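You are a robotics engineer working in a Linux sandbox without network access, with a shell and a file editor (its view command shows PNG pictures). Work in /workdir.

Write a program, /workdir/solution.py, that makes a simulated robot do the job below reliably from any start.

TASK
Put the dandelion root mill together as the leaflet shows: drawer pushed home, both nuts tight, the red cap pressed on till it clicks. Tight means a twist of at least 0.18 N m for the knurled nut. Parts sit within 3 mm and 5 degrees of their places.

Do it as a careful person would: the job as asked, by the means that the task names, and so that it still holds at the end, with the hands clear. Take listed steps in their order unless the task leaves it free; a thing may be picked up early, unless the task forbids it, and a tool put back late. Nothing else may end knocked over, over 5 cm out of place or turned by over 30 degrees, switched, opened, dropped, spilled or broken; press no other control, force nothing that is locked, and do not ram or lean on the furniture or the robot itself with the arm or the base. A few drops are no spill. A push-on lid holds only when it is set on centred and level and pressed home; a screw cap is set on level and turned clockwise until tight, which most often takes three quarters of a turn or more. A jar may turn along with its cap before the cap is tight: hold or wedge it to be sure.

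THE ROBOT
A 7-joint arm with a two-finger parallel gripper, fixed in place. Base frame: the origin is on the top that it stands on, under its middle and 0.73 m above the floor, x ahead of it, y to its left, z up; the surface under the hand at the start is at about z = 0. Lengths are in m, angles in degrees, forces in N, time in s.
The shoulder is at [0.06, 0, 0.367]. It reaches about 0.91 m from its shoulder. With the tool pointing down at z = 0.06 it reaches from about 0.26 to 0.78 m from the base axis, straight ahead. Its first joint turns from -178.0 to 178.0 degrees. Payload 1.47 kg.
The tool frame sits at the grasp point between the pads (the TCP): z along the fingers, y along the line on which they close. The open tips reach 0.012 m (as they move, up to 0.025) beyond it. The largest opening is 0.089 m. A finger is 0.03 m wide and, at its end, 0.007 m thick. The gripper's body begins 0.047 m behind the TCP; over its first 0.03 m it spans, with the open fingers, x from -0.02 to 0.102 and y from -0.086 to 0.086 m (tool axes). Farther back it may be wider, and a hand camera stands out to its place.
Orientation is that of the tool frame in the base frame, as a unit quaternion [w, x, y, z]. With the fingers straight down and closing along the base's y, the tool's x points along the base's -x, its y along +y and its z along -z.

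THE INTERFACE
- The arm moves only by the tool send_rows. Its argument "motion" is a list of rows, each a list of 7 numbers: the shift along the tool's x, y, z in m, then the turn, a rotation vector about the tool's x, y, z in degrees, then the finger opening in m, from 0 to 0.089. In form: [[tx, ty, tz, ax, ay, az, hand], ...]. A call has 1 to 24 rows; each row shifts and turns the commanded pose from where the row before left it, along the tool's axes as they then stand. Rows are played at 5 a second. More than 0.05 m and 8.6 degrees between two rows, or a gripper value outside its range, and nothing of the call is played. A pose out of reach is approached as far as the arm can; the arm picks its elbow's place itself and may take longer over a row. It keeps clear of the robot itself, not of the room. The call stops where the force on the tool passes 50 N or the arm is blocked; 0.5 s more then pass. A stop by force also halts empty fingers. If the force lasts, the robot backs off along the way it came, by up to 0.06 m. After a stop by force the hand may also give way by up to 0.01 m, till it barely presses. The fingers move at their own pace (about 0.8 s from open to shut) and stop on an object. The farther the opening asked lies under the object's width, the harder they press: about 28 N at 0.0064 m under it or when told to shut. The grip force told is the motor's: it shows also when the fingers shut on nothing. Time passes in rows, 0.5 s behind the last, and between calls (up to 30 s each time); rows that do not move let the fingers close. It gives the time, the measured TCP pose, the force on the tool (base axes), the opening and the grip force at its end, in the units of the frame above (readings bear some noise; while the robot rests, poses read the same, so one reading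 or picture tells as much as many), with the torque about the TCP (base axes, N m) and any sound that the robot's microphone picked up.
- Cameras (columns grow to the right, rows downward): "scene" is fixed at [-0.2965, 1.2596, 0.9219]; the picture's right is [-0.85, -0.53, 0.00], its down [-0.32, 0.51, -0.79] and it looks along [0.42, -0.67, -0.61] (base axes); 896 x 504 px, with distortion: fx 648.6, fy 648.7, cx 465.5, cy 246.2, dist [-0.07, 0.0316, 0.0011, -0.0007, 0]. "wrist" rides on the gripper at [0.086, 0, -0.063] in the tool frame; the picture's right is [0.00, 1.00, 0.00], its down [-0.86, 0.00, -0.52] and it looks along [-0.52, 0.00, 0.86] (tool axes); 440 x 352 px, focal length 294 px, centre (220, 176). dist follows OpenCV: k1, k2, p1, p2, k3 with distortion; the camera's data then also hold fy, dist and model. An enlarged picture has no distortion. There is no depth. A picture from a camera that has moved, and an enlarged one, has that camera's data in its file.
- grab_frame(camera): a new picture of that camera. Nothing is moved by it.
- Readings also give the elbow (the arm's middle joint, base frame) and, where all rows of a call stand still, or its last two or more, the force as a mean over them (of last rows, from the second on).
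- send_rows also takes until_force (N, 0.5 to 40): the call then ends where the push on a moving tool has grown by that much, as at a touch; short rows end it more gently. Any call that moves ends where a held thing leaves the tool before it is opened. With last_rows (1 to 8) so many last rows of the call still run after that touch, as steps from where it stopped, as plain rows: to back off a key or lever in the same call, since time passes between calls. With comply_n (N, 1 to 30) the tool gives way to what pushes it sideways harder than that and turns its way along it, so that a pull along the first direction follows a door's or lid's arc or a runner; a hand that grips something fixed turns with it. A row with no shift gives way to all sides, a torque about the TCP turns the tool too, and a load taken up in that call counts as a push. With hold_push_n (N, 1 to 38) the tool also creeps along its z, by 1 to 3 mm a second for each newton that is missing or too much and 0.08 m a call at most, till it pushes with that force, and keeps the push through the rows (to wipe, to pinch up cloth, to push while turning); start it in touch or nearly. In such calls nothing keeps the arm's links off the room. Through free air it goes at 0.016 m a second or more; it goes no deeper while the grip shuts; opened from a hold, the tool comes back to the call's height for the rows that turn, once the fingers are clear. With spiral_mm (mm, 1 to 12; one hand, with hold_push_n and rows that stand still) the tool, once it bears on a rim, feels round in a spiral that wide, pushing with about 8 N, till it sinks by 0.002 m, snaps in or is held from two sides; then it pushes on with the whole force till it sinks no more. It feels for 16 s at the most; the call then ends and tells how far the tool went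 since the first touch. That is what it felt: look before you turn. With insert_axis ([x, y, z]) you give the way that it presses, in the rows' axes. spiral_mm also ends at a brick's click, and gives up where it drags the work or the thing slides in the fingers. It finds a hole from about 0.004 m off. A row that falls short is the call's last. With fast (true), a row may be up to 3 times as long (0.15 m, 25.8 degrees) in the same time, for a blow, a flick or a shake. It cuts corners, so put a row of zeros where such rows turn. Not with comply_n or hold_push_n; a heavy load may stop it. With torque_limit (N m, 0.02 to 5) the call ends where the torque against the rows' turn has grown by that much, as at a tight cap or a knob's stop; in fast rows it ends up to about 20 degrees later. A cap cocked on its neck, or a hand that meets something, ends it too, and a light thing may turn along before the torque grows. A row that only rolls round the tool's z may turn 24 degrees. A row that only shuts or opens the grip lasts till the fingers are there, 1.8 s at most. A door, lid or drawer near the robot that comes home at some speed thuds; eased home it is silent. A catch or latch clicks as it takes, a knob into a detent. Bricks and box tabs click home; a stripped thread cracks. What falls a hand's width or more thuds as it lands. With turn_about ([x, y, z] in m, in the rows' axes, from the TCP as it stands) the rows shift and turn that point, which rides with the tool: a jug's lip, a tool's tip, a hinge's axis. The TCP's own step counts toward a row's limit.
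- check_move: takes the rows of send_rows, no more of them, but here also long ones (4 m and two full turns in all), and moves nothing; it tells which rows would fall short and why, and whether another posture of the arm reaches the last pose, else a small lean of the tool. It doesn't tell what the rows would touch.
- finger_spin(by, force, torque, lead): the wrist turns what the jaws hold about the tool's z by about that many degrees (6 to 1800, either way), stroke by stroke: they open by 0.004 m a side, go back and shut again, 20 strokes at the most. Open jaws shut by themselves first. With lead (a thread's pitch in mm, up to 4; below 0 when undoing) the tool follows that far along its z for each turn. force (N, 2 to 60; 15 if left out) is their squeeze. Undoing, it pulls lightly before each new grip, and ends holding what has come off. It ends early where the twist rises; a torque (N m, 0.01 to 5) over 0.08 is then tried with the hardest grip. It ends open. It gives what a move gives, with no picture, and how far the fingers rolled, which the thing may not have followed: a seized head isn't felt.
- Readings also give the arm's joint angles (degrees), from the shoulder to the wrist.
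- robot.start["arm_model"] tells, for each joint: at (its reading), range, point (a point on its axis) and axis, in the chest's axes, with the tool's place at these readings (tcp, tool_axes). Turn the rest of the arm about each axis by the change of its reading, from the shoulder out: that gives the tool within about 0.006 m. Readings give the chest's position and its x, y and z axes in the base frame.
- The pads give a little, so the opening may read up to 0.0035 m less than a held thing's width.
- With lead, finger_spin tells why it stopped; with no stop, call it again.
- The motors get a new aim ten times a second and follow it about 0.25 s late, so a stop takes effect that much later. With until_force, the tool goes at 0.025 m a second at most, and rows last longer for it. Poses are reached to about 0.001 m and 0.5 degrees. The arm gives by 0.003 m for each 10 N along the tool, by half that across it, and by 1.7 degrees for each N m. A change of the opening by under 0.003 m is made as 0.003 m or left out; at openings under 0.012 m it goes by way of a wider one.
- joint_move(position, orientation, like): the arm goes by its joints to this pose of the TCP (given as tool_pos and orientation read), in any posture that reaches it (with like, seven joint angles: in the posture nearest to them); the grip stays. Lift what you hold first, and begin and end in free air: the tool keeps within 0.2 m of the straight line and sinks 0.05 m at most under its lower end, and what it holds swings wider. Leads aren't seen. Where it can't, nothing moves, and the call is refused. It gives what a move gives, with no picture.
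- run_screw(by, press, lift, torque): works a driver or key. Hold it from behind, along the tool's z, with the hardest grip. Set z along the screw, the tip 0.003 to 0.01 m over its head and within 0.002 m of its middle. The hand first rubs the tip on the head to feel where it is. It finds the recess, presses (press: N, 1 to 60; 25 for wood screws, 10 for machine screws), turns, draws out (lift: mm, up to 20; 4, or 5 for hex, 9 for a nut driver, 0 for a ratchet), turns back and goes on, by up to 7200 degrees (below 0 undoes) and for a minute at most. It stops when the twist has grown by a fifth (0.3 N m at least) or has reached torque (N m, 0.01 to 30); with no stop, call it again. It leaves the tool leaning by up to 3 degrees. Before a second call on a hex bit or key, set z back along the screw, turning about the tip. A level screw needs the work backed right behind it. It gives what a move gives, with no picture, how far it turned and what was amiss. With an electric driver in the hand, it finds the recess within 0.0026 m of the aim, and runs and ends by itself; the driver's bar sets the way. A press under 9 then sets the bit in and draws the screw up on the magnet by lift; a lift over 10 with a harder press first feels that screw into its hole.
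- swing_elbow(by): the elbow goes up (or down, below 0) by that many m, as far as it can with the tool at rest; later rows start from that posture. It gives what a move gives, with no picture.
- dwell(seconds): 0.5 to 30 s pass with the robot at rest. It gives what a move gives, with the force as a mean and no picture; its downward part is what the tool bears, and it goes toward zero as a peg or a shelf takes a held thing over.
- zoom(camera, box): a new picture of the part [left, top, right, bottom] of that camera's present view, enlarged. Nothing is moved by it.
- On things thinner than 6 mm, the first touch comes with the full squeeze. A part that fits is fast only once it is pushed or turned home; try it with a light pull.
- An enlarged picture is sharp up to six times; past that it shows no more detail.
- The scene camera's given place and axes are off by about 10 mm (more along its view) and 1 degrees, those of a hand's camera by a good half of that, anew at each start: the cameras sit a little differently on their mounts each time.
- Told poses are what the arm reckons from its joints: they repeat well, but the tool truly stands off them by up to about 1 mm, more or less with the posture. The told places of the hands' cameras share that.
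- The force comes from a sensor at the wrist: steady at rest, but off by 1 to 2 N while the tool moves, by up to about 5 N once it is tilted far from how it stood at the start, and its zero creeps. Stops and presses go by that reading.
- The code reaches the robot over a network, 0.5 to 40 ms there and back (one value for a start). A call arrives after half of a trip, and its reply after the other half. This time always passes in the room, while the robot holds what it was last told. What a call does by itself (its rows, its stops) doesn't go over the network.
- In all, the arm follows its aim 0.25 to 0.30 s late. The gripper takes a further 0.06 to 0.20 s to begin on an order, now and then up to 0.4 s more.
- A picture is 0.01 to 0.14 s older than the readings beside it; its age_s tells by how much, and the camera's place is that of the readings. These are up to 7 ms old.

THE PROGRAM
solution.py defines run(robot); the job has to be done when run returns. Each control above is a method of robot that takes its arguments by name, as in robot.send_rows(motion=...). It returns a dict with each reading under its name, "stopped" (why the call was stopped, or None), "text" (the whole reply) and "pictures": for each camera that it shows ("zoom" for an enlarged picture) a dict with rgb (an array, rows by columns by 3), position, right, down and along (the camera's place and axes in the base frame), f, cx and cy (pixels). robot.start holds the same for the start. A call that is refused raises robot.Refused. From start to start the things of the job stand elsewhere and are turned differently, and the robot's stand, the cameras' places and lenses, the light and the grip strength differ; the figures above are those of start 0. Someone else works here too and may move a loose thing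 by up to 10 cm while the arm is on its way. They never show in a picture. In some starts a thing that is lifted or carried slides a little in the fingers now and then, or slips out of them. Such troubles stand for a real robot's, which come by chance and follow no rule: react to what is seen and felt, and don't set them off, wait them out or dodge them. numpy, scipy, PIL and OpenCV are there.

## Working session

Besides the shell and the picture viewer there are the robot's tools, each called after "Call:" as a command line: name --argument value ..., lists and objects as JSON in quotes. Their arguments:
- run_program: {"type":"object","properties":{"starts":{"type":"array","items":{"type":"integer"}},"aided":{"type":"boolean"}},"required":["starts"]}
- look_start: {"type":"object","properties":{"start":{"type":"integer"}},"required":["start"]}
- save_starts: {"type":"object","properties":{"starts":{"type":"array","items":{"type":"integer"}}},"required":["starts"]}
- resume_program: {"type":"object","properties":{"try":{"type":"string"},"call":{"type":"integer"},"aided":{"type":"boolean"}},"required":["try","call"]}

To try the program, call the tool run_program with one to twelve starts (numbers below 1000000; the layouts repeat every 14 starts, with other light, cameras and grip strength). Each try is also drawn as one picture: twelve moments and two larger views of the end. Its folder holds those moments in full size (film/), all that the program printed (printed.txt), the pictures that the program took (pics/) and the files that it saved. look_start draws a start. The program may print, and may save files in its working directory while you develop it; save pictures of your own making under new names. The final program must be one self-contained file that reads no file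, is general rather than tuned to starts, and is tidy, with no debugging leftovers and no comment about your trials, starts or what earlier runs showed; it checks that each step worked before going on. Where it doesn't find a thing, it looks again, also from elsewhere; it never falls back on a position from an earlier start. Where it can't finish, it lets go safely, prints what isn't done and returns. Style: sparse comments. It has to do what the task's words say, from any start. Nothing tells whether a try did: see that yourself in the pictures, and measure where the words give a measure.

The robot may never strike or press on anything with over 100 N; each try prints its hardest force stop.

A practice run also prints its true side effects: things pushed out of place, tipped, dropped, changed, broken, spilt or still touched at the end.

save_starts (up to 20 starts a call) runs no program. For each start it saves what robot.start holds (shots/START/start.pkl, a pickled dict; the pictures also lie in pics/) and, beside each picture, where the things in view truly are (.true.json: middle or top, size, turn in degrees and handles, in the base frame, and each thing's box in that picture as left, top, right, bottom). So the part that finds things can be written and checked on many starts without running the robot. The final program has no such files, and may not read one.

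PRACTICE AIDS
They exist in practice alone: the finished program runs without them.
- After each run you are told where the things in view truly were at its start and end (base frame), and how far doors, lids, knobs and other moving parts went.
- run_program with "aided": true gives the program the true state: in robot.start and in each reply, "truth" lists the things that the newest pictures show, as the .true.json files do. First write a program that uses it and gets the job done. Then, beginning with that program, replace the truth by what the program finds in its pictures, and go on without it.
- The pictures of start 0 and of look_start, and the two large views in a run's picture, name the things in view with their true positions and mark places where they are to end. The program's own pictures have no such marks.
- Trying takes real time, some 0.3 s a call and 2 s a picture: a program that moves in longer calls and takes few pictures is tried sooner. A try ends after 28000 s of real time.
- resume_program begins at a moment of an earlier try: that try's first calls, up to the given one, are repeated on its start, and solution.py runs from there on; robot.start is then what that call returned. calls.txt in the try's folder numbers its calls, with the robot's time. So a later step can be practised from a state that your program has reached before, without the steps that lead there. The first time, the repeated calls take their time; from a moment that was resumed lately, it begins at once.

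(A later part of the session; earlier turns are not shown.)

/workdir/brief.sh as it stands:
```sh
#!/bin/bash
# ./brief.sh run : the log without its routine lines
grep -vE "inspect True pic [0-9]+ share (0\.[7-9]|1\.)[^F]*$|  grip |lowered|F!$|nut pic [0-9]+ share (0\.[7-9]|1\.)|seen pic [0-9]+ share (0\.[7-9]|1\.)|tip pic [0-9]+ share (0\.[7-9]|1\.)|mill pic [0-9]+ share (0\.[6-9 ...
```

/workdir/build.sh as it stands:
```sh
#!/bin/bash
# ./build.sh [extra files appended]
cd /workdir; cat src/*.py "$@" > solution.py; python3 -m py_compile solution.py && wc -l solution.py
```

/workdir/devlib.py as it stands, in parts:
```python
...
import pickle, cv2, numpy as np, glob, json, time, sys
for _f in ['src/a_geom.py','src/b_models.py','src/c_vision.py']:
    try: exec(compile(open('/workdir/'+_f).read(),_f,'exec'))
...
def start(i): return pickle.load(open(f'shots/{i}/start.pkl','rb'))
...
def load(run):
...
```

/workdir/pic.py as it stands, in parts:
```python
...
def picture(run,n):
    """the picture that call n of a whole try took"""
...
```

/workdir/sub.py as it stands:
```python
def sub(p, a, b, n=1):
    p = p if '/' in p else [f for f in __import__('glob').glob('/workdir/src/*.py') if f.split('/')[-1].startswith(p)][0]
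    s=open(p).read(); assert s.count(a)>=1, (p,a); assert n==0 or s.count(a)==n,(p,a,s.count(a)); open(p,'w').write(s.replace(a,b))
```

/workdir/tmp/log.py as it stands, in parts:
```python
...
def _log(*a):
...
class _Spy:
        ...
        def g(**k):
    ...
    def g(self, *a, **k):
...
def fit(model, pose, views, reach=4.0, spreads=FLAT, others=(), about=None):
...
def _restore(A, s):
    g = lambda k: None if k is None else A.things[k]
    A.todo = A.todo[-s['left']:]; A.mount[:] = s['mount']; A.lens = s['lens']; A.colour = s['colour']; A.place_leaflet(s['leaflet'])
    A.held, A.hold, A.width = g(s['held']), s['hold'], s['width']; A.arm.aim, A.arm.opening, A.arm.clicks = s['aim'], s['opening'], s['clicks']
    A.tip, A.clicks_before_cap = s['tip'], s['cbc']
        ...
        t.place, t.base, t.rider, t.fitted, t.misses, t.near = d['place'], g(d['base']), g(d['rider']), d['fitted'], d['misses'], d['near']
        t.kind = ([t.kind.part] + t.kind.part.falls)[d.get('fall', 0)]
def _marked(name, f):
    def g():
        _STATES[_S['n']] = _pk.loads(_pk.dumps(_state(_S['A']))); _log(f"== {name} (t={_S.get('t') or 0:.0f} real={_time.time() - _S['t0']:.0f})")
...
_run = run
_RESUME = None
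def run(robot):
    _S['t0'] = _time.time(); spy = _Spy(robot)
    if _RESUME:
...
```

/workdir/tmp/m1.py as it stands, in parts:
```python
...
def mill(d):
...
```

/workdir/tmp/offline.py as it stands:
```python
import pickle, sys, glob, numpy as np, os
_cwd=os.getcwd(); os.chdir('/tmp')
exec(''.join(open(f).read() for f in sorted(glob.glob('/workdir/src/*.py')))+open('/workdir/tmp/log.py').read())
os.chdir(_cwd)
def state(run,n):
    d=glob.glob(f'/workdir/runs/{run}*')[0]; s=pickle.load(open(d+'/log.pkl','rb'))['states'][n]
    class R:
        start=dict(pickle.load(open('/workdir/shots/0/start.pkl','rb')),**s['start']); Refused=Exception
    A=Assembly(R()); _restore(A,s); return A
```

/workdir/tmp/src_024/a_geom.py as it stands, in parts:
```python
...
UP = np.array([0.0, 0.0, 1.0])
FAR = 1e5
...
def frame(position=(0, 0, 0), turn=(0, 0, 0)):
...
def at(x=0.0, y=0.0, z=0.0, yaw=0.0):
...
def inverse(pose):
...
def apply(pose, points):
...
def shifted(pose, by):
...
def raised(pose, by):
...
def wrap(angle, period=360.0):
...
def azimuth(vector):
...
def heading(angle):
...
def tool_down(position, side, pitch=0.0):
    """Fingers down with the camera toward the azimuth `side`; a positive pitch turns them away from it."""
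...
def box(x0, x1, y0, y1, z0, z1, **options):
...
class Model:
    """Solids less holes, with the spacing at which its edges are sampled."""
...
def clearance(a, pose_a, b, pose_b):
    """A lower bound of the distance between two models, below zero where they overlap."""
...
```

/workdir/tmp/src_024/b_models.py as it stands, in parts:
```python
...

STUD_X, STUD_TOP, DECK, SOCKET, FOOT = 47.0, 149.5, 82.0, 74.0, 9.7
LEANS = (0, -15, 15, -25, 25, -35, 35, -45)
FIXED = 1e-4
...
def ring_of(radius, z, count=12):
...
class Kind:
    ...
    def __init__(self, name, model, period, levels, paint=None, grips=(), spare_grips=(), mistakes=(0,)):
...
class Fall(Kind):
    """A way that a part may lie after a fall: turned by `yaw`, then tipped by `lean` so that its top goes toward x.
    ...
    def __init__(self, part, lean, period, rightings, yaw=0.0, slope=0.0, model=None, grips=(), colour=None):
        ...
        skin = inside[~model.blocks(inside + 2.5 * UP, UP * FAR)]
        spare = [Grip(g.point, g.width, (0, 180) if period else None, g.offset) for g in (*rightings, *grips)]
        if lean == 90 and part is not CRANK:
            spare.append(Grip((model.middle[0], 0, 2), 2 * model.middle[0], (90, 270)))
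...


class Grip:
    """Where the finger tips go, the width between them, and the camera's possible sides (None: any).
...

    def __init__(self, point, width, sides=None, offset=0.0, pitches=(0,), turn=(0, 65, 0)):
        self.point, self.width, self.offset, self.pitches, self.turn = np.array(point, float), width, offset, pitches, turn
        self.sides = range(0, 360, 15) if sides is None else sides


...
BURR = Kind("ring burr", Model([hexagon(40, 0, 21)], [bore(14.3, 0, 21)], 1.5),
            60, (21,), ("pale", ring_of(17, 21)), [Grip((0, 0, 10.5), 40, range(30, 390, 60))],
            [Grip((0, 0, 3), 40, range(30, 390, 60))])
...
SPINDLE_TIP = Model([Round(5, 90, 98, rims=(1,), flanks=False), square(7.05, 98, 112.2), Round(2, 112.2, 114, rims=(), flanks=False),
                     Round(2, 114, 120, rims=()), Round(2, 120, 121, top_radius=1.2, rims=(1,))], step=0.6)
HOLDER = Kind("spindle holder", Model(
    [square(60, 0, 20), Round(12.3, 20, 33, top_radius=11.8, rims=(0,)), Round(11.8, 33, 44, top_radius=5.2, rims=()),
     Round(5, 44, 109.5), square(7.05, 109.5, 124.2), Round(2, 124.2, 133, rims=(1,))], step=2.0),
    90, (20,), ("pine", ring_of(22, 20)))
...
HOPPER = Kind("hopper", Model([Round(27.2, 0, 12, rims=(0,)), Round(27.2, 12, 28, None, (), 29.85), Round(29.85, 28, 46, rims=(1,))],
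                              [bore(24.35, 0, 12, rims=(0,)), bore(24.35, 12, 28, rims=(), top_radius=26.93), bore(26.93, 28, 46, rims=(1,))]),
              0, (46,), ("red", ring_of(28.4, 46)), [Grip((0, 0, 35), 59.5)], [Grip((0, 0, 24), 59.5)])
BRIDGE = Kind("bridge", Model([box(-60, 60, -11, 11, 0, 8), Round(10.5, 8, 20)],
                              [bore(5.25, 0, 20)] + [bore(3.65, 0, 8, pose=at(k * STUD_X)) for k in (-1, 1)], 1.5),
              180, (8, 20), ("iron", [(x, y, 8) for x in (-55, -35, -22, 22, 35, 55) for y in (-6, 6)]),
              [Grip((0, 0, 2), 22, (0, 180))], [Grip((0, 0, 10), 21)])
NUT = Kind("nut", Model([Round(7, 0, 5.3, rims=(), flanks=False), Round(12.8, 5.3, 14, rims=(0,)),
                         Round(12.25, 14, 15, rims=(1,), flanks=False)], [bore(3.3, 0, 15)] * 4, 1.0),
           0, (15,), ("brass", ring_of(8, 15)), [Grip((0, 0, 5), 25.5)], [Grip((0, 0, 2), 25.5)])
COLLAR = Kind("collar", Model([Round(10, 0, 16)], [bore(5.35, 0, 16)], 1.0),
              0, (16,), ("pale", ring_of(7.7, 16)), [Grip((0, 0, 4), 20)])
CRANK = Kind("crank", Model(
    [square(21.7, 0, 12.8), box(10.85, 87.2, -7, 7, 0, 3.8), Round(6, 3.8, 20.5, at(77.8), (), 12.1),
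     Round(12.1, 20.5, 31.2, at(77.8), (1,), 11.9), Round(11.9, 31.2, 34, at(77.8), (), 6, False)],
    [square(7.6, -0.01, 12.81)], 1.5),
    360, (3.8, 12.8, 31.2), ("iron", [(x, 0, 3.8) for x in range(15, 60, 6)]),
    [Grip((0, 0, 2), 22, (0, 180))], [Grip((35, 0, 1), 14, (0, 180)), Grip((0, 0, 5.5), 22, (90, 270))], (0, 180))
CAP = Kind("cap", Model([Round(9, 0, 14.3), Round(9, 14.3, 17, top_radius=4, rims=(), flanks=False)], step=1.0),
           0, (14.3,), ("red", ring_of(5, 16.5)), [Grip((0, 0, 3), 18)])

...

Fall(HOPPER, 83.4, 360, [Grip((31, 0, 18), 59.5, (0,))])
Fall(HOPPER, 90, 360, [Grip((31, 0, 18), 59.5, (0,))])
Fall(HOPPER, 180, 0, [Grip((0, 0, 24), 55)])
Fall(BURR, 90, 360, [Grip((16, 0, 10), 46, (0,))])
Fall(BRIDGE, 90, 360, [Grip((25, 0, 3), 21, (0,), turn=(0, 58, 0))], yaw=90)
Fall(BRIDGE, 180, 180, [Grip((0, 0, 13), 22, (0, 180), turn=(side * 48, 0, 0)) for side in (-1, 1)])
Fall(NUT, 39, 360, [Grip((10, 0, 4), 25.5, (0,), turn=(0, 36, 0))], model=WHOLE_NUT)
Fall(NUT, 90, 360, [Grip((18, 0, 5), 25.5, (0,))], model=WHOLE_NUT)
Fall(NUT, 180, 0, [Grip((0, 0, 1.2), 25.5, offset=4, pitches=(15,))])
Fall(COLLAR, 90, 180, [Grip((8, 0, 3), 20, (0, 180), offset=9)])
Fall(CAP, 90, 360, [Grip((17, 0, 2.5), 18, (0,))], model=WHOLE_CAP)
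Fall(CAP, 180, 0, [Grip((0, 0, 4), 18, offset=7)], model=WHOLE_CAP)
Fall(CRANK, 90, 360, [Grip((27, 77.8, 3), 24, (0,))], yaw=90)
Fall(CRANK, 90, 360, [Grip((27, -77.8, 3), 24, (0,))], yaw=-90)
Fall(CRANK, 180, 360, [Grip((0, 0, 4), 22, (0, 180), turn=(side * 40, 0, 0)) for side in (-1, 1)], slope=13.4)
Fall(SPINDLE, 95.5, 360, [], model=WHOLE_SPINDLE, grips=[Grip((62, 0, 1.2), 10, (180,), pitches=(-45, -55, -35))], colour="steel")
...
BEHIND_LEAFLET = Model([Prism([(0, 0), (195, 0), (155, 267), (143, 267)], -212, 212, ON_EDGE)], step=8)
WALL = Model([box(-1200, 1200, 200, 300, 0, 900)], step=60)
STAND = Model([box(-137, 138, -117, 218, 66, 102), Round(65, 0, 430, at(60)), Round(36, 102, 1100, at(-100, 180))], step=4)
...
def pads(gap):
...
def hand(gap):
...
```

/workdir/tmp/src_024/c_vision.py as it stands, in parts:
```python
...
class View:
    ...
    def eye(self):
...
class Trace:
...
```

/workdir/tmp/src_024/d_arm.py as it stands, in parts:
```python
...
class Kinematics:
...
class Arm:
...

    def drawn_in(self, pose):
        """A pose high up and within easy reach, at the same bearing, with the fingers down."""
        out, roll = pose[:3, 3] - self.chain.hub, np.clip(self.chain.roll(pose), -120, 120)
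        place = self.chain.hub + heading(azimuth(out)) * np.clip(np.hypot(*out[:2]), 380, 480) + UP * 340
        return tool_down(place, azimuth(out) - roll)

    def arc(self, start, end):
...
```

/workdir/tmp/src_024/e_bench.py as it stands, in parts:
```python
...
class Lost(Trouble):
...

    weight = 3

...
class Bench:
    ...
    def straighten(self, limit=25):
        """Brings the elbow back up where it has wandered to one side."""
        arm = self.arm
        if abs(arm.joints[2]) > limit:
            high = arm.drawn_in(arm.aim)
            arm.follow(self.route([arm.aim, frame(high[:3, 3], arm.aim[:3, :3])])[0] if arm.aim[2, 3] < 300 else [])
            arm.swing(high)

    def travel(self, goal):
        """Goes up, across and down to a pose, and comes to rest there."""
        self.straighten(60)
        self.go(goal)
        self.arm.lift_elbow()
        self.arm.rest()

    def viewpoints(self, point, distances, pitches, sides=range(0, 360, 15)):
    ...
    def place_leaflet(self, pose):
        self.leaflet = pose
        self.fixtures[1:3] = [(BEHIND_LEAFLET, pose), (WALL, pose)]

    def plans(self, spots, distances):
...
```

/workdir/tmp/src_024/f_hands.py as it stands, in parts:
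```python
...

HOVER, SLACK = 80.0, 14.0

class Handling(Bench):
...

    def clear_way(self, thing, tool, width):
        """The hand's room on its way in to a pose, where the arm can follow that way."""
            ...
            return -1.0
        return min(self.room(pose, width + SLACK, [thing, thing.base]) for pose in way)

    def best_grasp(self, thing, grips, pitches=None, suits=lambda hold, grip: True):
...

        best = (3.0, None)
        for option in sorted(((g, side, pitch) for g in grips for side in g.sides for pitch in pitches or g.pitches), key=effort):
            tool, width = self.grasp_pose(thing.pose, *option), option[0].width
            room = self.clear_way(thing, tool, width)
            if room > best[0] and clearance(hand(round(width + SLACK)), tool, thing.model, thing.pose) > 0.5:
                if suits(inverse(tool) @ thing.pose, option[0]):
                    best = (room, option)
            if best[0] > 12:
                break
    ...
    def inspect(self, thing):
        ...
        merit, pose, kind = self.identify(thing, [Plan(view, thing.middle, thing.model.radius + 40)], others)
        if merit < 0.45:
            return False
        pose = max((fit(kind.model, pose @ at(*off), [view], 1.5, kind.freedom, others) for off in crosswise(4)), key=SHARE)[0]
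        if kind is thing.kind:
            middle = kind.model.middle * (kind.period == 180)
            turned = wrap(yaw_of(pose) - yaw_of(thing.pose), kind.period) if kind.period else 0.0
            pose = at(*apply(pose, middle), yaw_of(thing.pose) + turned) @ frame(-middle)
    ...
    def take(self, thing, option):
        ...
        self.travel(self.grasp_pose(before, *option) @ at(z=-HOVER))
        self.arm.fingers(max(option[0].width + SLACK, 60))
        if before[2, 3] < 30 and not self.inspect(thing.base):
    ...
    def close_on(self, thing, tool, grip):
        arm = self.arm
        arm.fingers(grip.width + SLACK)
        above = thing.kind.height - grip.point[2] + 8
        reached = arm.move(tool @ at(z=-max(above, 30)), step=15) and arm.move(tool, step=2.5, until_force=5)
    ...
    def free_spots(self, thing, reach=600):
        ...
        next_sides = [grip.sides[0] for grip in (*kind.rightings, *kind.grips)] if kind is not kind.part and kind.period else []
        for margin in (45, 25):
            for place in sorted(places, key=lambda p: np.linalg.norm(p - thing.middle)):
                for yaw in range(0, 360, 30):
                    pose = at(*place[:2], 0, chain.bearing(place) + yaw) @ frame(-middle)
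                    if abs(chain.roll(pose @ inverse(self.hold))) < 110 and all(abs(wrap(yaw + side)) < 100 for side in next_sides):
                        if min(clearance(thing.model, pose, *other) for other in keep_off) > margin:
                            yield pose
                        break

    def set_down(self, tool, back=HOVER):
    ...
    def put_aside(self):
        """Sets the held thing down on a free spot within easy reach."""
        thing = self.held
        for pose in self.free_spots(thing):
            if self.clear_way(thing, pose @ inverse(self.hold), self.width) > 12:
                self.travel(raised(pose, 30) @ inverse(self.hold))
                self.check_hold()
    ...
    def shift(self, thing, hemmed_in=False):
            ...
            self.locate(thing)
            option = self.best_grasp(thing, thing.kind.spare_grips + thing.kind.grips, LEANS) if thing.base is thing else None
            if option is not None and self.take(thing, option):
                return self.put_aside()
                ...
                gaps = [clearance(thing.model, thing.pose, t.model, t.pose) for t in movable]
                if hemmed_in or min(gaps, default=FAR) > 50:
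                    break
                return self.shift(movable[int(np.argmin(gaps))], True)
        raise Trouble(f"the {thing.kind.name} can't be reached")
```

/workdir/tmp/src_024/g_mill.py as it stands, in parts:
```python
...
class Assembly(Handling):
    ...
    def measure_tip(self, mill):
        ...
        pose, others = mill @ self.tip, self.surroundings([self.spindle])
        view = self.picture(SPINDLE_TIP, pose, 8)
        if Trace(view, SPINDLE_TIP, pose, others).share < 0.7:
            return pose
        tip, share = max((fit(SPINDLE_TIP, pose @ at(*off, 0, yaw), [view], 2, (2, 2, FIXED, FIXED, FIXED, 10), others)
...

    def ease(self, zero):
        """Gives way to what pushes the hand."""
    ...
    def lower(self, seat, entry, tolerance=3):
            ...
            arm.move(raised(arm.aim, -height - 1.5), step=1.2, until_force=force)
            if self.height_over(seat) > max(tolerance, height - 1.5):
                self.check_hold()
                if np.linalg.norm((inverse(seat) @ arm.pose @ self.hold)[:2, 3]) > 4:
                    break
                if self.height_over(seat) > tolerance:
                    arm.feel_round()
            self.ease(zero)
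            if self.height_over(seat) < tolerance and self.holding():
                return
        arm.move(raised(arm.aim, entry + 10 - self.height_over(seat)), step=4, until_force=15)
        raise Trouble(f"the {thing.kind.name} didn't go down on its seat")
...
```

```bash
cd /workdir && ./py - <<'P'
from sub import sub
# wall
sub('e','''        self.leaflet = pose
        self.fixtures[1:3] = [(BEHIND_LEAFLET, pose), (WALL, pose)]
''','''        """The wall runs along the mill's back, no nearer than the leaflet's rear foot."""
        self.leaflet = pose
        rear = apply(inverse(self.mill.pose) @ pose, BEHIND_LEAFLET.cloud)[:, 1].max()
        self.fixtures[1:3] = [(BEHIND_LEAFLET, pose), (WALL, self.mill.pose @ at(y=rear))]
''')
sub('b','WALL = Model([box(-1200, 1200, 200, 300, 0, 900)], step=60)','WALL = Model([box(-1200, 1200, 0, 100, 0, 900)], step=60)')
sub('b','("red", ring_of(5, 16.5))','("red", ring_of(6.5, 15.5))')
# inspect
sub('f','''        if merit < 0.45:
            return False
        pose = max((fit(kind.model, pose @ at(*off), [view], 1.5, kind.freedom, others) for off in crosswise(4)), key=SHARE)[0]
''','''        if merit < 0.45:
            pose, kind = thing.pose, thing.kind
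        pose, share = max((fit(kind.model, pose @ at(*off), [view], 1.5, kind.freedom, others) for off in crosswise(4)), key=SHARE)
        if merit < 0.45 and share < 0.75:
            return False
''')
# tip
sub('g','''        view = self.picture(SPINDLE_TIP, pose, 8)
        if Trace(view, SPINDLE_TIP, pose, others).share < 0.7:
''','''        view = self.picture(SPINDLE_TIP, pose, 8)
        if view.shows(apply(pose, ring_of(3.5, 113) + ring_of(2, 121)), others).mean() < 0.9:
''')
# lower
sub('g','''            if self.height_over(seat) > max(tolerance, height - 1.5):
                self.check_hold()
                if np.linalg.norm((inverse(seat) @ arm.pose @ self.hold)[:2, 3]) > 4:
                    break
                if self.height_over(seat) > tolerance:
                    arm.feel_round()
            self.ease(zero)
            if self.height_over(seat) < tolerance and self.holding():
                return
''','''            if self.height_over(seat) > max(tolerance, height - 1.5):
                self.check_hold()
                if self.height_over(seat) > tolerance and not self.strayed(seat):
                    arm.feel_round()
            self.ease(zero)
            if self.strayed(seat):
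                break
            if self.height_over(seat) < tolerance and self.holding():
                return
''')
sub('g','''    def ease(self, zero):''','''    def strayed(self, seat):
        return np.linalg.norm((inverse(seat) @ self.arm.pose @ self.hold)[:2, 3]) > 4

    def ease(self, zero):''')
sub('g','0.28, 6','0.28, 10')
sub('e','weight = 3','weight = 4')
# elbow
sub('d','''    def drawn_in(self, pose):
        """A pose high up and within easy reach, at the same bearing, with the fingers down."""
        out, roll = pose[:3, 3] - self.chain.hub, np.clip(self.chain.roll(pose), -120, 120)
        place = self.chain.hub + heading(azimuth(out)) * np.clip(np.hypot(*out[:2]), 380, 480) + UP * 340
        return tool_down(place, azimuth(out) - roll)
''','''    def drawn_in(self, pose, least=380):
        """A pose high up and within easy reach, at the same bearing, with the fingers down."""
        out, roll = pose[:3, 3] - self.chain.hub, np.clip(self.chain.roll(pose), -120, 120)
        place = self.chain.hub + heading(azimuth(out)) * np.clip(np.hypot(*out[:2]), least, 470) + UP * 340
        return tool_down(place, azimuth(out) - roll)
''')
sub('e','''        """Brings the elbow back up where it has wandered to one side."""
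        arm = self.arm
        if abs(arm.joints[2]) > limit:
            high = arm.drawn_in(arm.aim)
            arm.follow(self.route([arm.aim, frame(high[:3, 3], arm.aim[:3, :3])])[0] if arm.aim[2, 3] < 300 else [])
            arm.swing(high)

    def travel(self, goal):
        """Goes up, across and down to a pose, and comes to rest there."""
        self.straighten(60)
        self.go(goal)
        self.arm.lift_elbow()
        self.arm.rest()
''','''        """Untwists the arm where its elbow has wandered. That is done with the upper arm upright, where the hand stays put."""
        arm = self.arm
        if abs(arm.joints[2]) > limit:
            high = arm.drawn_in(arm.aim, 470)
            self.go(high)
            arm.lift_elbow()
            with suppress(self.robot.Refused):
                arm.swing(high)

    def travel(self, goal):
        """Goes up, across and down to a pose, and comes to rest there."""
        self.straighten(60)
        self.go(goal)
        self.arm.lift_elbow()
        if abs(self.arm.joints[2]) > 50 and goal[2, 3] < 150:
            self.straighten()
            self.go(goal)
        self.arm.rest()
''')
# spots
sub('f','''                for yaw in range(0, 360, 30):
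                    pose = at(*place[:2], 0, chain.bearing(place) + yaw) @ frame(-middle)
                    if abs(chain.roll(pose @ inverse(self.hold))) < 110 and all(abs(wrap(yaw + side)) < 100 for side in next_sides):
                        if min(clearance(thing.model, pose, *other) for other in keep_off) > margin:
                            yield pose
                        break
''','''                poses = [at(*place[:2], 0, chain.bearing(place) + yaw) @ frame(-middle) for yaw in yaws]
                pose = min(poses, key=lambda p: abs(chain.roll(p @ inverse(self.hold))))
                if min(clearance(thing.model, pose, *other) for other in keep_off) > margin:
                    yield pose
''')
sub('f','''        for margin in (45, 25):''','''        yaws = [yaw for yaw in range(0, 360, 15) if all(abs(wrap(yaw + side)) < 100 for side in next_sides)]
        for margin in (45, 25):''')
sub('f','''        """Sets the held thing down on a free spot within easy reach."""
        thing = self.held
        for pose in self.free_spots(thing):
            if self.clear_way(thing, pose @ inverse(self.hold), self.width) > 12:
''','''        """Sets the held thing down on a free spot within easy reach."""
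        thing = self.held
        for pose in self.free_spots(thing):
            if self.clear_way(thing, pose @ inverse(self.hold), self.width + SLACK) > 12:
''')
# grips
sub('f','''    def clear_way(self, thing, tool, width):''','''    def clear_way(self, thing, tool, opening):''')
sub('f','''        return min(self.room(pose, width + SLACK, [thing, thing.base]) for pose in way)
''','''        return min(self.room(pose, gap, [thing, thing.base]) for pose, gap in zip(way, (opening, opening, max(opening, WIDE))))
''')
sub('f','HOVER, SLACK = 80.0, 14.0','HOVER, WIDE = 80.0, 60.0')
sub('f','''        best = (3.0, None)
''','''        best = (1.5, None)
''')
sub('f','''            tool, width = self.grasp_pose(thing.pose, *option), option[0].width
            room = self.clear_way(thing, tool, width)
            if room > best[0] and clearance(hand(round(width + SLACK)), tool, thing.model, thing.pose) > 0.5:
                if suits(inverse(tool) @ thing.pose, option[0]):
                    best = (room, option)
''','''            tool, grip = self.grasp_pose(thing.pose, *option), option[0]
            if self.room(tool, grip.opening, [thing, thing.base]) < best[0] or not grip.fits(thing.model, inverse(tool) @ thing.pose):
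                continue
            room = self.clear_way(thing, tool, grip.opening)
            if room > best[0] and suits(inverse(tool) @ thing.pose, grip):
                best = (room, option)
''')
sub('f','self.arm.fingers(max(option[0].width + SLACK, 60))','self.arm.fingers(max(option[0].opening, WIDE))')
sub('f','''        arm.fingers(grip.width + SLACK)
        above''','''        arm.fingers(grip.opening)
        above''')
sub('f','''            arm.fingers(grip.width + SLACK)
        arm.move''','''            arm.fingers(grip.opening)
        arm.move''')
sub('f','''            option = self.best_grasp(thing, thing.kind.spare_grips + thing.kind.grips, LEANS) if thing.base is thing else None
''','''            grips = (thing.kind.spare_grips + thing.kind.grips) * (thing.base is thing)
            option = self.best_grasp(thing, grips, LEANS) or self.best_grasp(thing, [c for g in grips for c in g.cramped()], LEANS)
''')
sub('f','''                if hemmed_in or min(gaps, default=FAR) > 50:
                    break
''','''                if hemmed_in or min(gaps, default=FAR) > 50:
                    thing.base.lose(thing.middle)
                    break
''')
sub('b','''    def __init__(self, point, width, sides=None, offset=0.0, pitches=(0,), turn=(0, 65, 0)):
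        self.point, self.width, self.offset, self.pitches, self.turn = np.array(point, float), width, offset, pitches, turn
        self.sides = range(0, 360, 15) if sides is None else sides
''','''    def __init__(self, point, width, sides=None, offset=0.0, pitches=(0,), turn=(0, 65, 0), slack=SLACK):
        self.point, self.width, self.offset, self.pitches, self.turn = np.array(point, float), width, offset, pitches, turn
        self.sides, self.opening = range(0, 360, 15) if sides is None else sides, width + slack

    def cramped(self):
        """Ways to take this grip with less room: opened less, by the pads' edge or higher up."""
        return [Grip(self.point + UP * up, self.width, self.sides, offset, slack=6) for up in (0, 4) for offset in (0, -10, 10)]

    def fits(self, model, hold):
        """Tells whether the open hand is clear of a model, and the shut pads would meet it."""
        tool = np.eye(4)
        return clearance(hand(round(self.opening)), tool, model, hold) > 0.5 > clearance(pads(self.width - 3), tool, model, hold)
''')
sub('b','STUD_X, STUD_TOP, DECK, SOCKET, FOOT = 47.0, 149.5, 82.0, 74.0, 9.7','STUD_X, STUD_TOP, DECK, SOCKET, FOOT = 47.0, 149.5, 82.0, 74.0, 9.7\nSLACK = 14.0')
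sub('b','''        spare = [Grip(g.point, g.width, (0, 180) if period else None, g.offset) for g in (*rightings, *grips)]
''','''        spare = [Grip(g.point, g.width, (0, 180) if period else None) for g in (*rightings, *grips)]
''')
s=open('src/b_models.py').read()
a=s.index('Fall(HOPPER, 83.4'); b=s.index('Fall(CRANK, 180')
s=s[:a]+'''Fall(HOPPER, 83.4, 360, [Grip((31, 0, 18), 59.5, (0,))])
Fall(HOPPER, 90, 360, [Grip((31, 0, 18), 59.5, (0,))])
Fall(HOPPER, 180, 0, [Grip((0, 0, 24), 55)])
Fall(BURR, 90, 360, [Grip((10.5, 0, 10), 46, (0,), 5.5)])
Fall(BRIDGE, 90, 360, [Grip((15, 0, 3), 21, (0,), 10, turn=(0, 58, 0))], yaw=90)
Fall(BRIDGE, 180, 180, [Grip((0, 0, 13), 22, (0, 180), turn=(side * 48, 0, 0)) for side in (-1, 1)])
Fall(NUT, 39, 360, [Grip((8, 0, 4), 25.5, (0,), 2, turn=(0, 36, 0))], model=WHOLE_NUT)
Fall(NUT, 90, 360, [Grip((10, 0, 5), 25.5, (0,), 8)], model=WHOLE_NUT)
Fall(NUT, 180, 0, [Grip((0, 0, 1.2), 25.5, None, 4, (15,))])
Fall(COLLAR, 90, 180, [Grip((8, 0, 3), 20, (0, 180), 9)])
Fall(CAP, 90, 360, [Grip((8, 0, 2.5), 18, (0,), 9)], model=WHOLE_CAP)
Fall(CAP, 180, 0, [Grip((0, 0, 4), 18, None, 7)], model=WHOLE_CAP)
Fall(CRANK, 90, 360, [Grip((23, 77.8, 3), 24, (0,), 4)], yaw=90)
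Fall(CRANK, 90, 360, [Grip((23, -77.8, 3), 24, (0,), 4)], yaw=-90)
'''+s[b:]
open('src/b_models.py','w').write(s)
P
./build.sh tmp/log.py
cat > tmp/r1.py <<'P'
exec(open('tmp/offline.py').read())
import time, cv2
cv2.setNumThreads(1)
A=state(sys.argv[1],int(sys.argv[2])); rng=np.random.default_rng(0); T={'nut':A.nuts[0],'collar':A.collar,'cap':A.cap,'crank':A.crank}
for t in A.loose:
    if not t.fitted and t.kind is not HOLDER: t.pose=None
im=np.full((330,500,3),255,np.uint8); res={}
for o in A.fixtures+A.bodies():
    for p in apply(inverse(A.mill.pose)@o[1],o[0].cloud):
        cv2.circle(im,(int((p[0]+450)/2),int((350-p[1])/2)),0,(150,150,150))
t0=time.time()
for k in range(int(sys.argv[3])):
    t=T[rng.choice(list(T))]; t.kind=rng.choice([t.kind.part]+t.kind.part.falls)
    while 1:
        x,y=rng.uniform(-330,350),rng.uniform(-250,330); t.pose=A.mill.pose@at(x,y,0,rng.uniform(0,360))
        c=min(clearance(t.model,t.pose,*o) for o in A.fixtures+A.bodies([t]))
        if 0<c and (c<25 or rng.random()<0.15): break
    grips=t.kind.spare_grips+t.kind.grips; t1=time.time()
    r=0 if A.best_grasp(t,grips,LEANS) else 1 if A.best_grasp(t,[c for g in grips for c in g.cramped()],LEANS) else 2
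    res.setdefault(c<25,[]).append((r,time.time()-t1))
    m=apply(inverse(A.mill.pose),t.middle); cv2.circle(im,(int((m[0]+450)/2),int((350-m[1])/2)),3,[(0,160,0),(255,0,0),(0,0,255)][r],-1); t.pose=None
for k,v in res.items(): v=np.array(v); print('near' if k else 'free',np.bincount(v[:,0].astype(int),minlength=3),'max s',v[:,1].max().round())
cv2.imwrite(f'tmp/r_{sys.argv[1]}.png',im)
P
(timeout 550 ./py tmp/r1.py 024_start34 244 90 & timeout 550 ./py tmp/r1.py 024_start31 325 90; wait); ./py mont.py tmp/m.png 2 500 tmp/r_024_start34.png tmp/r_024_start31.png
```

```text
1923 solution.pyTraceback (most recent call last):
  File "/workdir/tmp/r1.py", line 4, in <module>
    A=state(sys.argv[1],int(sys.argv[2])); rng=np.random.default_rng(0); T={'nut':A.nuts[0],'collar':A.collar,'cap':A.cap,'crank':A.crank}
  File "<string>", line 9, in state
  File "<string>", line 1885, in _restore
  File "<string>", line 1159, in place_leaflet
  File "<string>", line 40, in inverse
TypeError: 'NoneType' object is not subscriptable
Traceback (most recent call last):
  File "/workdir/tmp/r1.py", line 4, in <module>
    A=state(sys.argv[1],int(sys.argv[2])); rng=np.random.default_rng(0); T={'nut':A.nuts[0],'collar':A.collar,'cap':A.cap,'crank':A.crank}
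  File "<string>", line 9, in state
  File "<string>", line 1885, in _restore
  File "<string>", line 1159, in place_leaflet
  File "<string>", line 40, in inverse
TypeError: 'NoneType' object is not subscriptable
[ WARN:0@0.013] global loadsave.cpp:275 findDecoder imread_('tmp/r_024_start34.png'): can't open/read file: check file path/integrity
[ WARN:0@0.013] global loadsave.cpp:275 findDecoder imread_('tmp/r_024_start31.png'): can't open/read file: check file path/integrity
Traceback (most recent call last):
  File "/workdir/mont.py", line 16, in <module>
    mont(sys.argv[4:],sys.argv[1],int(sys.argv[2]),int(sys.argv[3]) or None)
    ~~~~^^^^^^^^^^^^^^^^^^^^^^^^^^^^^^^^^^^^^^^^^^^^^^^^^^^^^^^^^^^^^^^^^^^^
  File "/workdir/mont.py", line 5, in mont
    ims=[cv2.resize(i,(w,int(i.shape[0]*w/i.shape[1])),interpolation=cv2.INTER_AREA if w<i.shape[1] else cv2.INTER_CUBIC) for i in ims]
                             ^^^^^^^
AttributeError: 'NoneType' object has no attribute 'shape'
```

View /workdir/tmp/m.png

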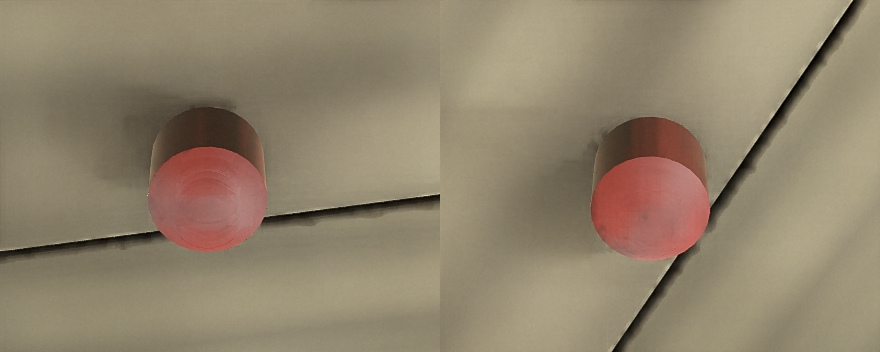

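```bash
cd /workdir && ./py - <<'P'
from sub import sub
sub('/workdir/tmp/log.py',"; A.place_leaflet(s['leaflet'])\n","\n")
sub('/workdir/tmp/log.py',"[d.get('fall', 0)]\n","[d.get('fall', 0)]\n    A.place_leaflet(s['leaflet'])\n")
P
(timeout 550 ./py tmp/r1.py 024_start34 244 90 & timeout 550 ./py tmp/r1.py 024_start31 325 90; wait); ./py mont.py tmp/m.png 2 500 tmp/r_024_start34.png tmp/r_024_start31.png
```

```text
near [45  8  5] max s 8.0
free [32  0  0] max s 0.0
near [41  5  8] max s 3.0
free [35  0  1] max s 1.0
```

View /workdir/tmp/m.png

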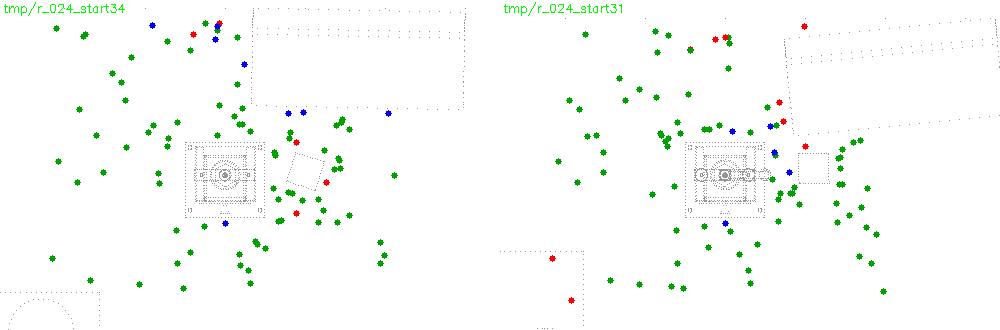

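```bash
cd /workdir && cat > resume.sh <<'E'
#!/bin/bash
# ./resume.sh run:call [run:call ...] [extra.py] : dev build that resumes from the states logged at those calls
cd /workdir; python3 - "$@" <<'P'
import sys,glob,pickle,base64
S=[]
for a in sys.argv[1:]:
    if ':' in a:
        r,n=a.split(':'); s=pickle.load(open(glob.glob(f'runs/{r}*')[0]+'/log.pkl','rb'))['states'][int(n)]; s['n']=int(n); S.append(s)
open('tmp/resume.py','w').write(f"import base64\n_RESUMES = _pk.loads(base64.b64decode({base64.b64encode(pickle.dumps(S))!r}))\n")
P
./build.sh tmp/log.py tmp/resume.py $(for a in "$@"; do [[ $a == *.py ]] && echo $a; done)
E
./py - <<'P'
from sub import sub
sub('/workdir/tmp/log.py',"_RESUME = None\ndef run(robot):\n","_RESUME = _RESUMES = None\ndef run(robot):\n    global _RESUME\n    if _RESUMES: _RESUME = min(_RESUMES, key=lambda s: np.linalg.norm(s['aim'][:3, 3] - np.array(robot.start['tool_pos']) * 1000))\n")
P
./resume.sh 024_start34:344 024_start30:317 024_start33:99 024_start31:450
```

```text
1928 solution.py
```

Call:
resume_program --try "024_start34" --call 344

```text
start 34: the program ran to its end; ended at 1213 s after 236 calls; force stops 0; side effects: none; picture: runs/025_start34/film.png
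truly, at the start (base frame, m): grounds drawer middle [0.246, -0.108, 0.024], turned 11.0 degrees; ring burr middle [0.177, -0.567, 0.011], turned -63.0 degrees; burr spindle middle [0.378, -0.531, 0.073], turned -108.0 degrees; mill hopper middle [0.192, -0.406, 0.023], turned -84.0 degrees; bearing bridge middle [0.369, -0.634, 0.01], turned 162.0 degrees; spacer collar middle [0.506, -0.272, 0.008], turned 11.0 degrees; mill crank middle [0.111, -0.696, 0.017], turned -175.0 degrees; knurled nut middle [0.46, -0.613, 0.008], turned 178.0 degrees; knurled nut middle [0.257, -0.607, 0.008], turned 51.0 degrees; spindle cap middle [0.343, -0.219, 0.009], turned 84.0 degrees
truly, at the end (base frame, m): grounds drawer middle [0.353, -0.37, 0.034], turned -90.0 degrees; ring burr middle [0.372, -0.37, 0.085], turned -30.0 degrees; burr spindle middle [0.372, -0.37, 0.127], turned 179.0 degrees; mill hopper middle [0.372, -0.369, 0.105], turned -127.0 degrees; bearing bridge middle [0.372, -0.369, 0.138], turned 90.0 degrees; spacer collar middle [0.372, -0.37, 0.156], turned 2.0 degrees; mill crank middle [0.372, -0.41, 0.179], turned -91.0 degrees; knurled nut middle [0.372, -0.323, 0.144], turned -175.0 degrees; knurled nut middle [0.372, -0.417, 0.143], turned 8.0 degrees; spindle cap middle [0.372, -0.37, 0.188], turned 63.0 degrees; spindle holder middle [0.378, -0.531, 0.01], turned -108.0 degrees; mill leaflet middle [0.595, -0.639, 0.133], turned -92.0 degrees
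the left nut: the arm didn't get where it was sent (stopped in row 15: the held thing left the tool; the commanded pose is now the measured one)
The mill is put together.
```

Call:
resume_program --try "024_start31" --call 450

```text
start 31: the program ran to its end; ended at 1374 s after 87 calls; force stops 0; side effects: none; picture: runs/026_start31/film.png
truly, at the start (base frame, m): grounds drawer middle [0.25, 0.336, 0.024], turned 127.0 degrees; ring burr middle [0.571, 0.224, 0.011], turned -25.0 degrees; burr spindle middle [0.598, 0.385, 0.073], turned 1.0 degrees; mill hopper middle [0.303, 0.204, 0.023], turned -88.0 degrees; bearing bridge middle [0.578, 0.119, 0.01], turned 152.0 degrees; spacer collar middle [0.217, 0.494, 0.008], turned 68.0 degrees; mill crank middle [0.317, 0.493, 0.017], turned 175.0 degrees; knurled nut middle [0.38, 0.205, 0.008], turned 122.0 degrees; knurled nut middle [0.481, 0.207, 0.008], turned 30.0 degrees; spindle cap middle [0.136, 0.363, 0.009], turned -124.0 degrees
truly, at the end (base frame, m): grounds drawer middle [0.421, 0.353, 0.034], turned 0.0 degrees; ring burr middle [0.421, 0.372, 0.085], turned 0.0 degrees; burr spindle middle [0.42, 0.372, 0.127], turned 90.0 degrees; mill hopper middle [0.42, 0.372, 0.105], turned -101.0 degrees; bearing bridge middle [0.419, 0.372, 0.138], turned 179.0 degrees; spacer collar middle [0.42, 0.372, 0.156], turned 29.0 degrees; mill crank middle [0.46, 0.372, 0.179], turned 0.0 degrees; knurled nut middle [0.373, 0.372, 0.144], turned -161.0 degrees; knurled nut middle [0.467, 0.372, 0.143], turned -5.0 degrees; spindle cap middle [0.42, 0.372, 0.188], turned 103.0 degrees; spindle holder middle [0.597, 0.385, 0.01], turned 1.0 degrees; mill leaflet middle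 [0.757, 0.564, 0.133], turned 6.0 degrees
The mill is put together.
```

Call:
resume_program --try "024_start30" --call 317

```text
start 30: the program ran to its end; ended at 873 s after 44 calls; force stops 0; side effects: none; picture: runs/027_start30/film.png
truly, at the start (base frame, m): grounds drawer middle [0.312, 0.133, 0.024], turned 157.0 degrees; ring burr middle [0.772, 0.16, 0.011], turned -78.0 degrees; burr spindle middle [0.538, 0.352, 0.073], turned 7.0 degrees; mill hopper middle [0.16, 0.406, 0.023], turned 25.0 degrees; bearing bridge middle [0.53, 0.239, 0.01], turned 28.0 degrees; spacer collar middle [0.007, 0.283, 0.008], turned -77.0 degrees; mill crank middle [0.654, 0.368, 0.017], turned 119.0 degrees; knurled nut middle [0.692, 0.239, 0.008], turned -32.0 degrees; knurled nut middle [0.466, 0.101, 0.008], turned -10.0 degrees; spindle cap middle [0.088, 0.31, 0.009], turned 91.0 degrees; lettuce sign middle [-0.075, 0.359, 0.038], turned 0.0 degrees; flower sign middle [-0.075, 0.415, 0.038], turned 0.0 degrees; spindle holder middle [0.538, 0.352, 0.01], turned 7.0 degrees; lettuce heart middle [-0.07, 0.242, 0.014], turned 84.0 degrees
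truly, at the end (base frame, m): grounds drawer middle [0.37, 0.353, 0.034], turned 0.0 degrees; ring burr middle [0.37, 0.372, 0.085], turned -60.0 degrees; burr spindle middle [0.37, 0.372, 0.127], turned 90.0 degrees; mill hopper middle [0.37, 0.371, 0.105], turned -9.0 degrees; bearing bridge middle [0.369, 0.372, 0.138], turned 0.0 degrees; spacer collar middle [0.37, 0.372, 0.156], turned -132.0 degrees; mill crank middle [0.41, 0.372, 0.179], turned 0.0 degrees; knurled nut middle [0.323, 0.372, 0.144], turned 52.0 degrees; knurled nut middle [0.417, 0.372, 0.143], turned -35.0 degrees; spindle cap middle [0.37, 0.372, 0.188], turned 55.0 degrees; spindle holder middle [0.538, 0.353, 0.01], turned 7.0 degrees; mill leaflet middle [0.686, 0.56, 0.133], turned 1.0 degrees
The mill is put together.
```

```bash
cd /workdir; ./brief.sh 025 170 | sed -n '1,/== the left nut run/p' | grep -v "==" | head -50; echo --- 26; cut -c1-150 runs/026*/log.txt | head -44; echo --- 27;  cut -c1-150 runs/027*/log.txt | head -14
```

```text
345 find
352 found ('nut', 90, '[150.2 129.1 0.5] yaw -129.9 lean 0.0')
352 shift nut
356 inspect True pic 356 share 0.89 [0.8 1.6 0] [0 0 -0.9] FALL 90
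360 send_r1 m=[136.3 109.5 39.9] F=[-0.7 -0.1 3.5] Tz=-0.02 g=22.8 
360 grip [4.1 0 45.5] gap 22.8 q [0.2 -42.5]
361 put_aside
364 hold True pic 364 share 0.89 [6.9 -1.1 45.6] turn [0.2 0.1 -5.] gap 22.4 q [15.7 -119.2]
365 send_r7 until=4 m=[156.5 -146.8 44.9] F=[-2.5 -0.8 2.3] Tz=-0.17 g=16.0 stopped in row 7: the held thing left the tool; the commanded pose is now the measured one
374 inspect True pic 374 share 0.85 [-0.1 0.2 0] [0 0 -1.9] FALL 90
378 grip [-18.7 0 30] gap 25.2 q [-14.9 76.6]
379 stand_up
390 find
397 found ('nut', 0, '[205.1 -193.1 0.4] yaw 87.2 lean 0.0')
405 grip [-0.3 0 29.8] gap 25.2 q [-12.2 79.2]
407 send_r22 m=[49.5 -44.3 212.6] F=[-0.4 -0.8 0.2] Tz=-0.01 g=17.2 heard: thud | stopped in row 15: the held thing left the tool; the commanded pose is now the measured 
407 TROUBLE the arm didn't get where it was sent (stopped in row 15: the held thing left the tool; the commanded pose is now the measured one)
407 recover
408 find
415 found ('nut', 0, '[137.6 -97.6 0.5] yaw 88.2 lean 0.0')
423 grip [0.2 0 29.5] gap 25.6 q [-2.5 82.]
--- 26
451 == the cap (t=0 real=0)
451 shift cap
456 inspect True pic 456 share 0.91 [1.2 1.3 0] [0 0 0.5] FALL 90
460 grip [5.6 8.5 29.5] gap 16.8 q [22.4 74.4]
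461 put_aside
465 hold True pic 465 share 0.93 [4.7 9.2 30] turn [0.1 -0.1 0.5] gap 16.8 q [11.6 6.5]
467 send_r10 until=3 m=[-149.1 54.1 30.5] F=[0.2 -0.1 0.4] Tz=-0.02 g=16.8 F!
475 inspect True pic 475 share 0.90 [-0.2 -2.8 0] [0 0 0] FALL 90
479 grip [-16.7 0 27.2] gap 18.0 q [15.8 -69.]
480 stand_up
487 send_r10 until=3 m=[168.7 -135.1 25.6] F=[0.6 0 1.5] Tz=0.02 g=18.0 F!
492 find
499 found ('cap', 0, '[176. -132.5 0.3] yaw -2.9 lean 0.0')
503 inspect True pic 503 share 1.00 [0 0.8 -0.8] [0 0 0] 
507 grip [-0.1 0 28.4] gap 18.0 q [-15. 74.]
511 hold True pic 511 share 0.93 [-1.6 0.5 28.4] turn [0.1 -0.2 0] gap 18.0 q [1. 1.2]
513 tip pic 513 share 0.87 [-0.3 -0.1 66.4] yaw 0.1 lean 0.0
516 send_r11 until=4 m=[0 1. 213.6] F=[-0.1 -0.3 -0.1] Tz=-0.01 g=18.0 F!
520 lowered [-0.9 -0.3 179.4] yaw 105.3 lean 0.2
524 seen pic 524 share 0.96 [-0.2 0.1 180.2] yaw 105.1 lean 0.5
524 == the cap pressed on (t=1359 real=105)
528 send_r9 until=3 m=[0 0.3 221.2] F=[0.1 -0.1 0.8] Tz=-0.01 g=0.0 F!
529 send_r1 m=[0.1 0.6 221.1] F=[-1.4 -1.5 5.5] Tz=-0.01 g=0.0 
530 send_r1 m=[0.1 0.7 221.] F=[-1.8 -1.8 8.5] Tz=-0.01 g=0.0 
531 send_r1 m=[0.2 0.8 221.] F=[-3.1 -3.2 11.9] Tz=-0.01 g=0.0 
532 send_r1 m=[-0.2 0.5 220] F=[-3.8 -4. 14.8] Tz=-0.01 g=0.0 heard: snap
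533 == the crank in line with the bridge (t=1370 real=116)
537 end t 1374.2 real 119
--- 27
318 == the cap (t=0 real=0)
319 elbow send_rows [27.8 2.6 55. 161.4 -8.5 17.2 9.]
320 elbow send_rows [32. -0.3 52.6 115. -0.1 65.1 2.8]
321 elbow joint_move [32. -0.6 52.6 115.3 0.2 65. 2.6]
322 elbow send_rows [29.2 2.1 54.1 161.5 -4.4 17.4 5.5]
324 elbow send_rows [29.2 2. 54.1 161.6 -4.2 17.3 5.3]
325 inspect True pic 325 share 1.00 [-0.4 0.4 -0.5] [0 0 0] 
326 elbow send_rows [29.2 2.1 54. 161.6 -4.2 17.3 5.3]
329 grip [-0.8 0 28.2] gap 17.5 q [10.4 48.9]
334 hold True pic 334 share 1.00 [-0.7 1.1 28.8] turn [0 -0.2 0] gap 17.5 q [35.2 10.8]
336 tip pic 336 share 0.90 [-0.5 -0.2 66.2] yaw 0.0 lean 0.0
339 send_r11 until=4 m=[-1.3 0.7 213.9] F=[-0.1 -0.4 -0.4] Tz=-0.02 g=17.5 F!
341 send_r7 until=8 m=[-1.6 1.1 208.3] F=[-1.1 -1.3 3.2] Tz=-0.01 g=17.5 
342 dwell m=[-1.6 1.1 208.3] F=[-1.1 -1.3 3.4] Tz=-0.01 g=17.5 
```

```bash
cd /workdir && cat > tmp/e1.py <<'P'

def _exp(A):
    arm = A.arm; ch = arm.chain
    def show(t): _log(t, arm.joints, arm.pose[:3, 3], '|', [l for l in arm.text.split('\n') if l.strip() and not l.startswith(_KNOWN)])
    def sw(pose, like=None):
        x, y, z, w = Rotation.from_matrix(pose[:3, :3]).as_quat(); like = ch.solve(pose) if like is None else like
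        try:
            arm.read(A.robot.joint_move(position=[float(v) for v in pose[:3, 3] / 1000], orientation=[float(v) for v in (w, x, y, z)], like=[float(v) for v in like])); arm.aim = arm.pose; show(f'swing like {like}')
        except A.robot.Refused as e: _log('refused', e, like)
    def twist():
        for b, r in ((30, -120), (85, 10), (30, -120), (85, 10)):
            A.go(tool_down(ch.hub + heading(b) * 440 + UP * 280, b - r))
        show('twisted')
    A.go(tool_down((89, 309, 108), 76)); show('hover')
    high = arm.drawn_in(arm.aim, 470); A.go(high); show('high')
    sw(high); sw(raised(high, 20)); sw(shifted(high, heading(85) * 60)); sw(shifted(high, heading(85) * -80))
    for k in range(3):
        A.go(tool_down(ch.hub + heading(20) * 500 + UP * 250, 20 + 130)); arm.lift_elbow(); show('away')
        A.go(tool_down((89, 309, 108), 76)); show('hover')
        if k == 0: arm.move(raised(arm.aim, -60)); show('low'); arm.move(raised(arm.aim, 60))
        high = arm.drawn_in(arm.aim, 470); A.go(high); show('high')
        if k == 1:
            A.go(shifted(high, heading(85) * 120 - UP * 60)); show('out'); arm.read(A.robot.swing_elbow(by=0.3)); show('elbow up')
        else: sw(shifted(high, heading(85) * 60))
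_i2 = Assembly.__init__
def _i3(self, robot):
    _i2(self, robot); self.todo = [('exp', lambda: _exp(self))]
Assembly.__init__ = _i3
P
./resume.sh 024_start30:317 tmp/e1.py
```

```text
1956 solution.py
```

Call:
resume_program --try "024_start30" --call 317

```text
start 30: the program ran to its end; ended at 1268 s after 182 calls; force stops 0; side effects: none; picture: runs/028_start30/film.png
truly, at the start (base frame, m): grounds drawer middle [0.312, 0.133, 0.024], turned 157.0 degrees; ring burr middle [0.772, 0.16, 0.011], turned -78.0 degrees; burr spindle middle [0.538, 0.352, 0.073], turned 7.0 degrees; mill hopper middle [0.16, 0.406, 0.023], turned 25.0 degrees; bearing bridge middle [0.53, 0.239, 0.01], turned 28.0 degrees; spacer collar middle [0.007, 0.283, 0.008], turned -77.0 degrees; mill crank middle [0.654, 0.368, 0.017], turned 119.0 degrees; knurled nut middle [0.692, 0.239, 0.008], turned -32.0 degrees; knurled nut middle [0.466, 0.101, 0.008], turned -10.0 degrees; spindle cap middle [0.088, 0.31, 0.009], turned 91.0 degrees; lettuce sign middle [-0.075, 0.359, 0.038], turned 0.0 degrees; flower sign middle [-0.075, 0.415, 0.038], turned 0.0 degrees; spindle holder middle [0.538, 0.352, 0.01], turned 7.0 degrees; lettuce heart middle [-0.07, 0.242, 0.014], turned 84.0 degrees
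truly, at the end (base frame, m): grounds drawer middle [0.37, 0.353, 0.034], turned 0.0 degrees; ring burr middle [0.37, 0.372, 0.085], turned -60.0 degrees; burr spindle middle [0.37, 0.372, 0.127], turned 90.0 degrees; mill hopper middle [0.37, 0.371, 0.105], turned -9.0 degrees; bearing bridge middle [0.369, 0.372, 0.138], turned 0.0 degrees; spacer collar middle [0.37, 0.372, 0.156], turned -133.0 degrees; mill crank middle [0.41, 0.372, 0.179], turned 0.0 degrees; knurled nut middle [0.323, 0.372, 0.144], turned 52.0 degrees; knurled nut middle [0.417, 0.372, 0.143], turned -35.0 degrees; spindle cap middle [0.088, 0.31, 0.009], turned 91.0 degrees
exp: the arm didn't get where it was sent (out of reach)
exp: the arm didn't get where it was sent (out of reach)
exp: the arm didn't get where it was sent (out of reach)
exp: the arm didn't get where it was sent (out of reach)
exp: the arm didn't get where it was sent (out of reach)
exp: the arm didn't get where it was sent (out of reach)
exp: the arm didn't get where it was sent (out of reach)
exp: the arm didn't get where it was sent (out of reach)
exp: the arm didn't get where it was sent (out of reach)
exp: the arm didn't get where it was sent (out of reach)
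Not done: exp
```

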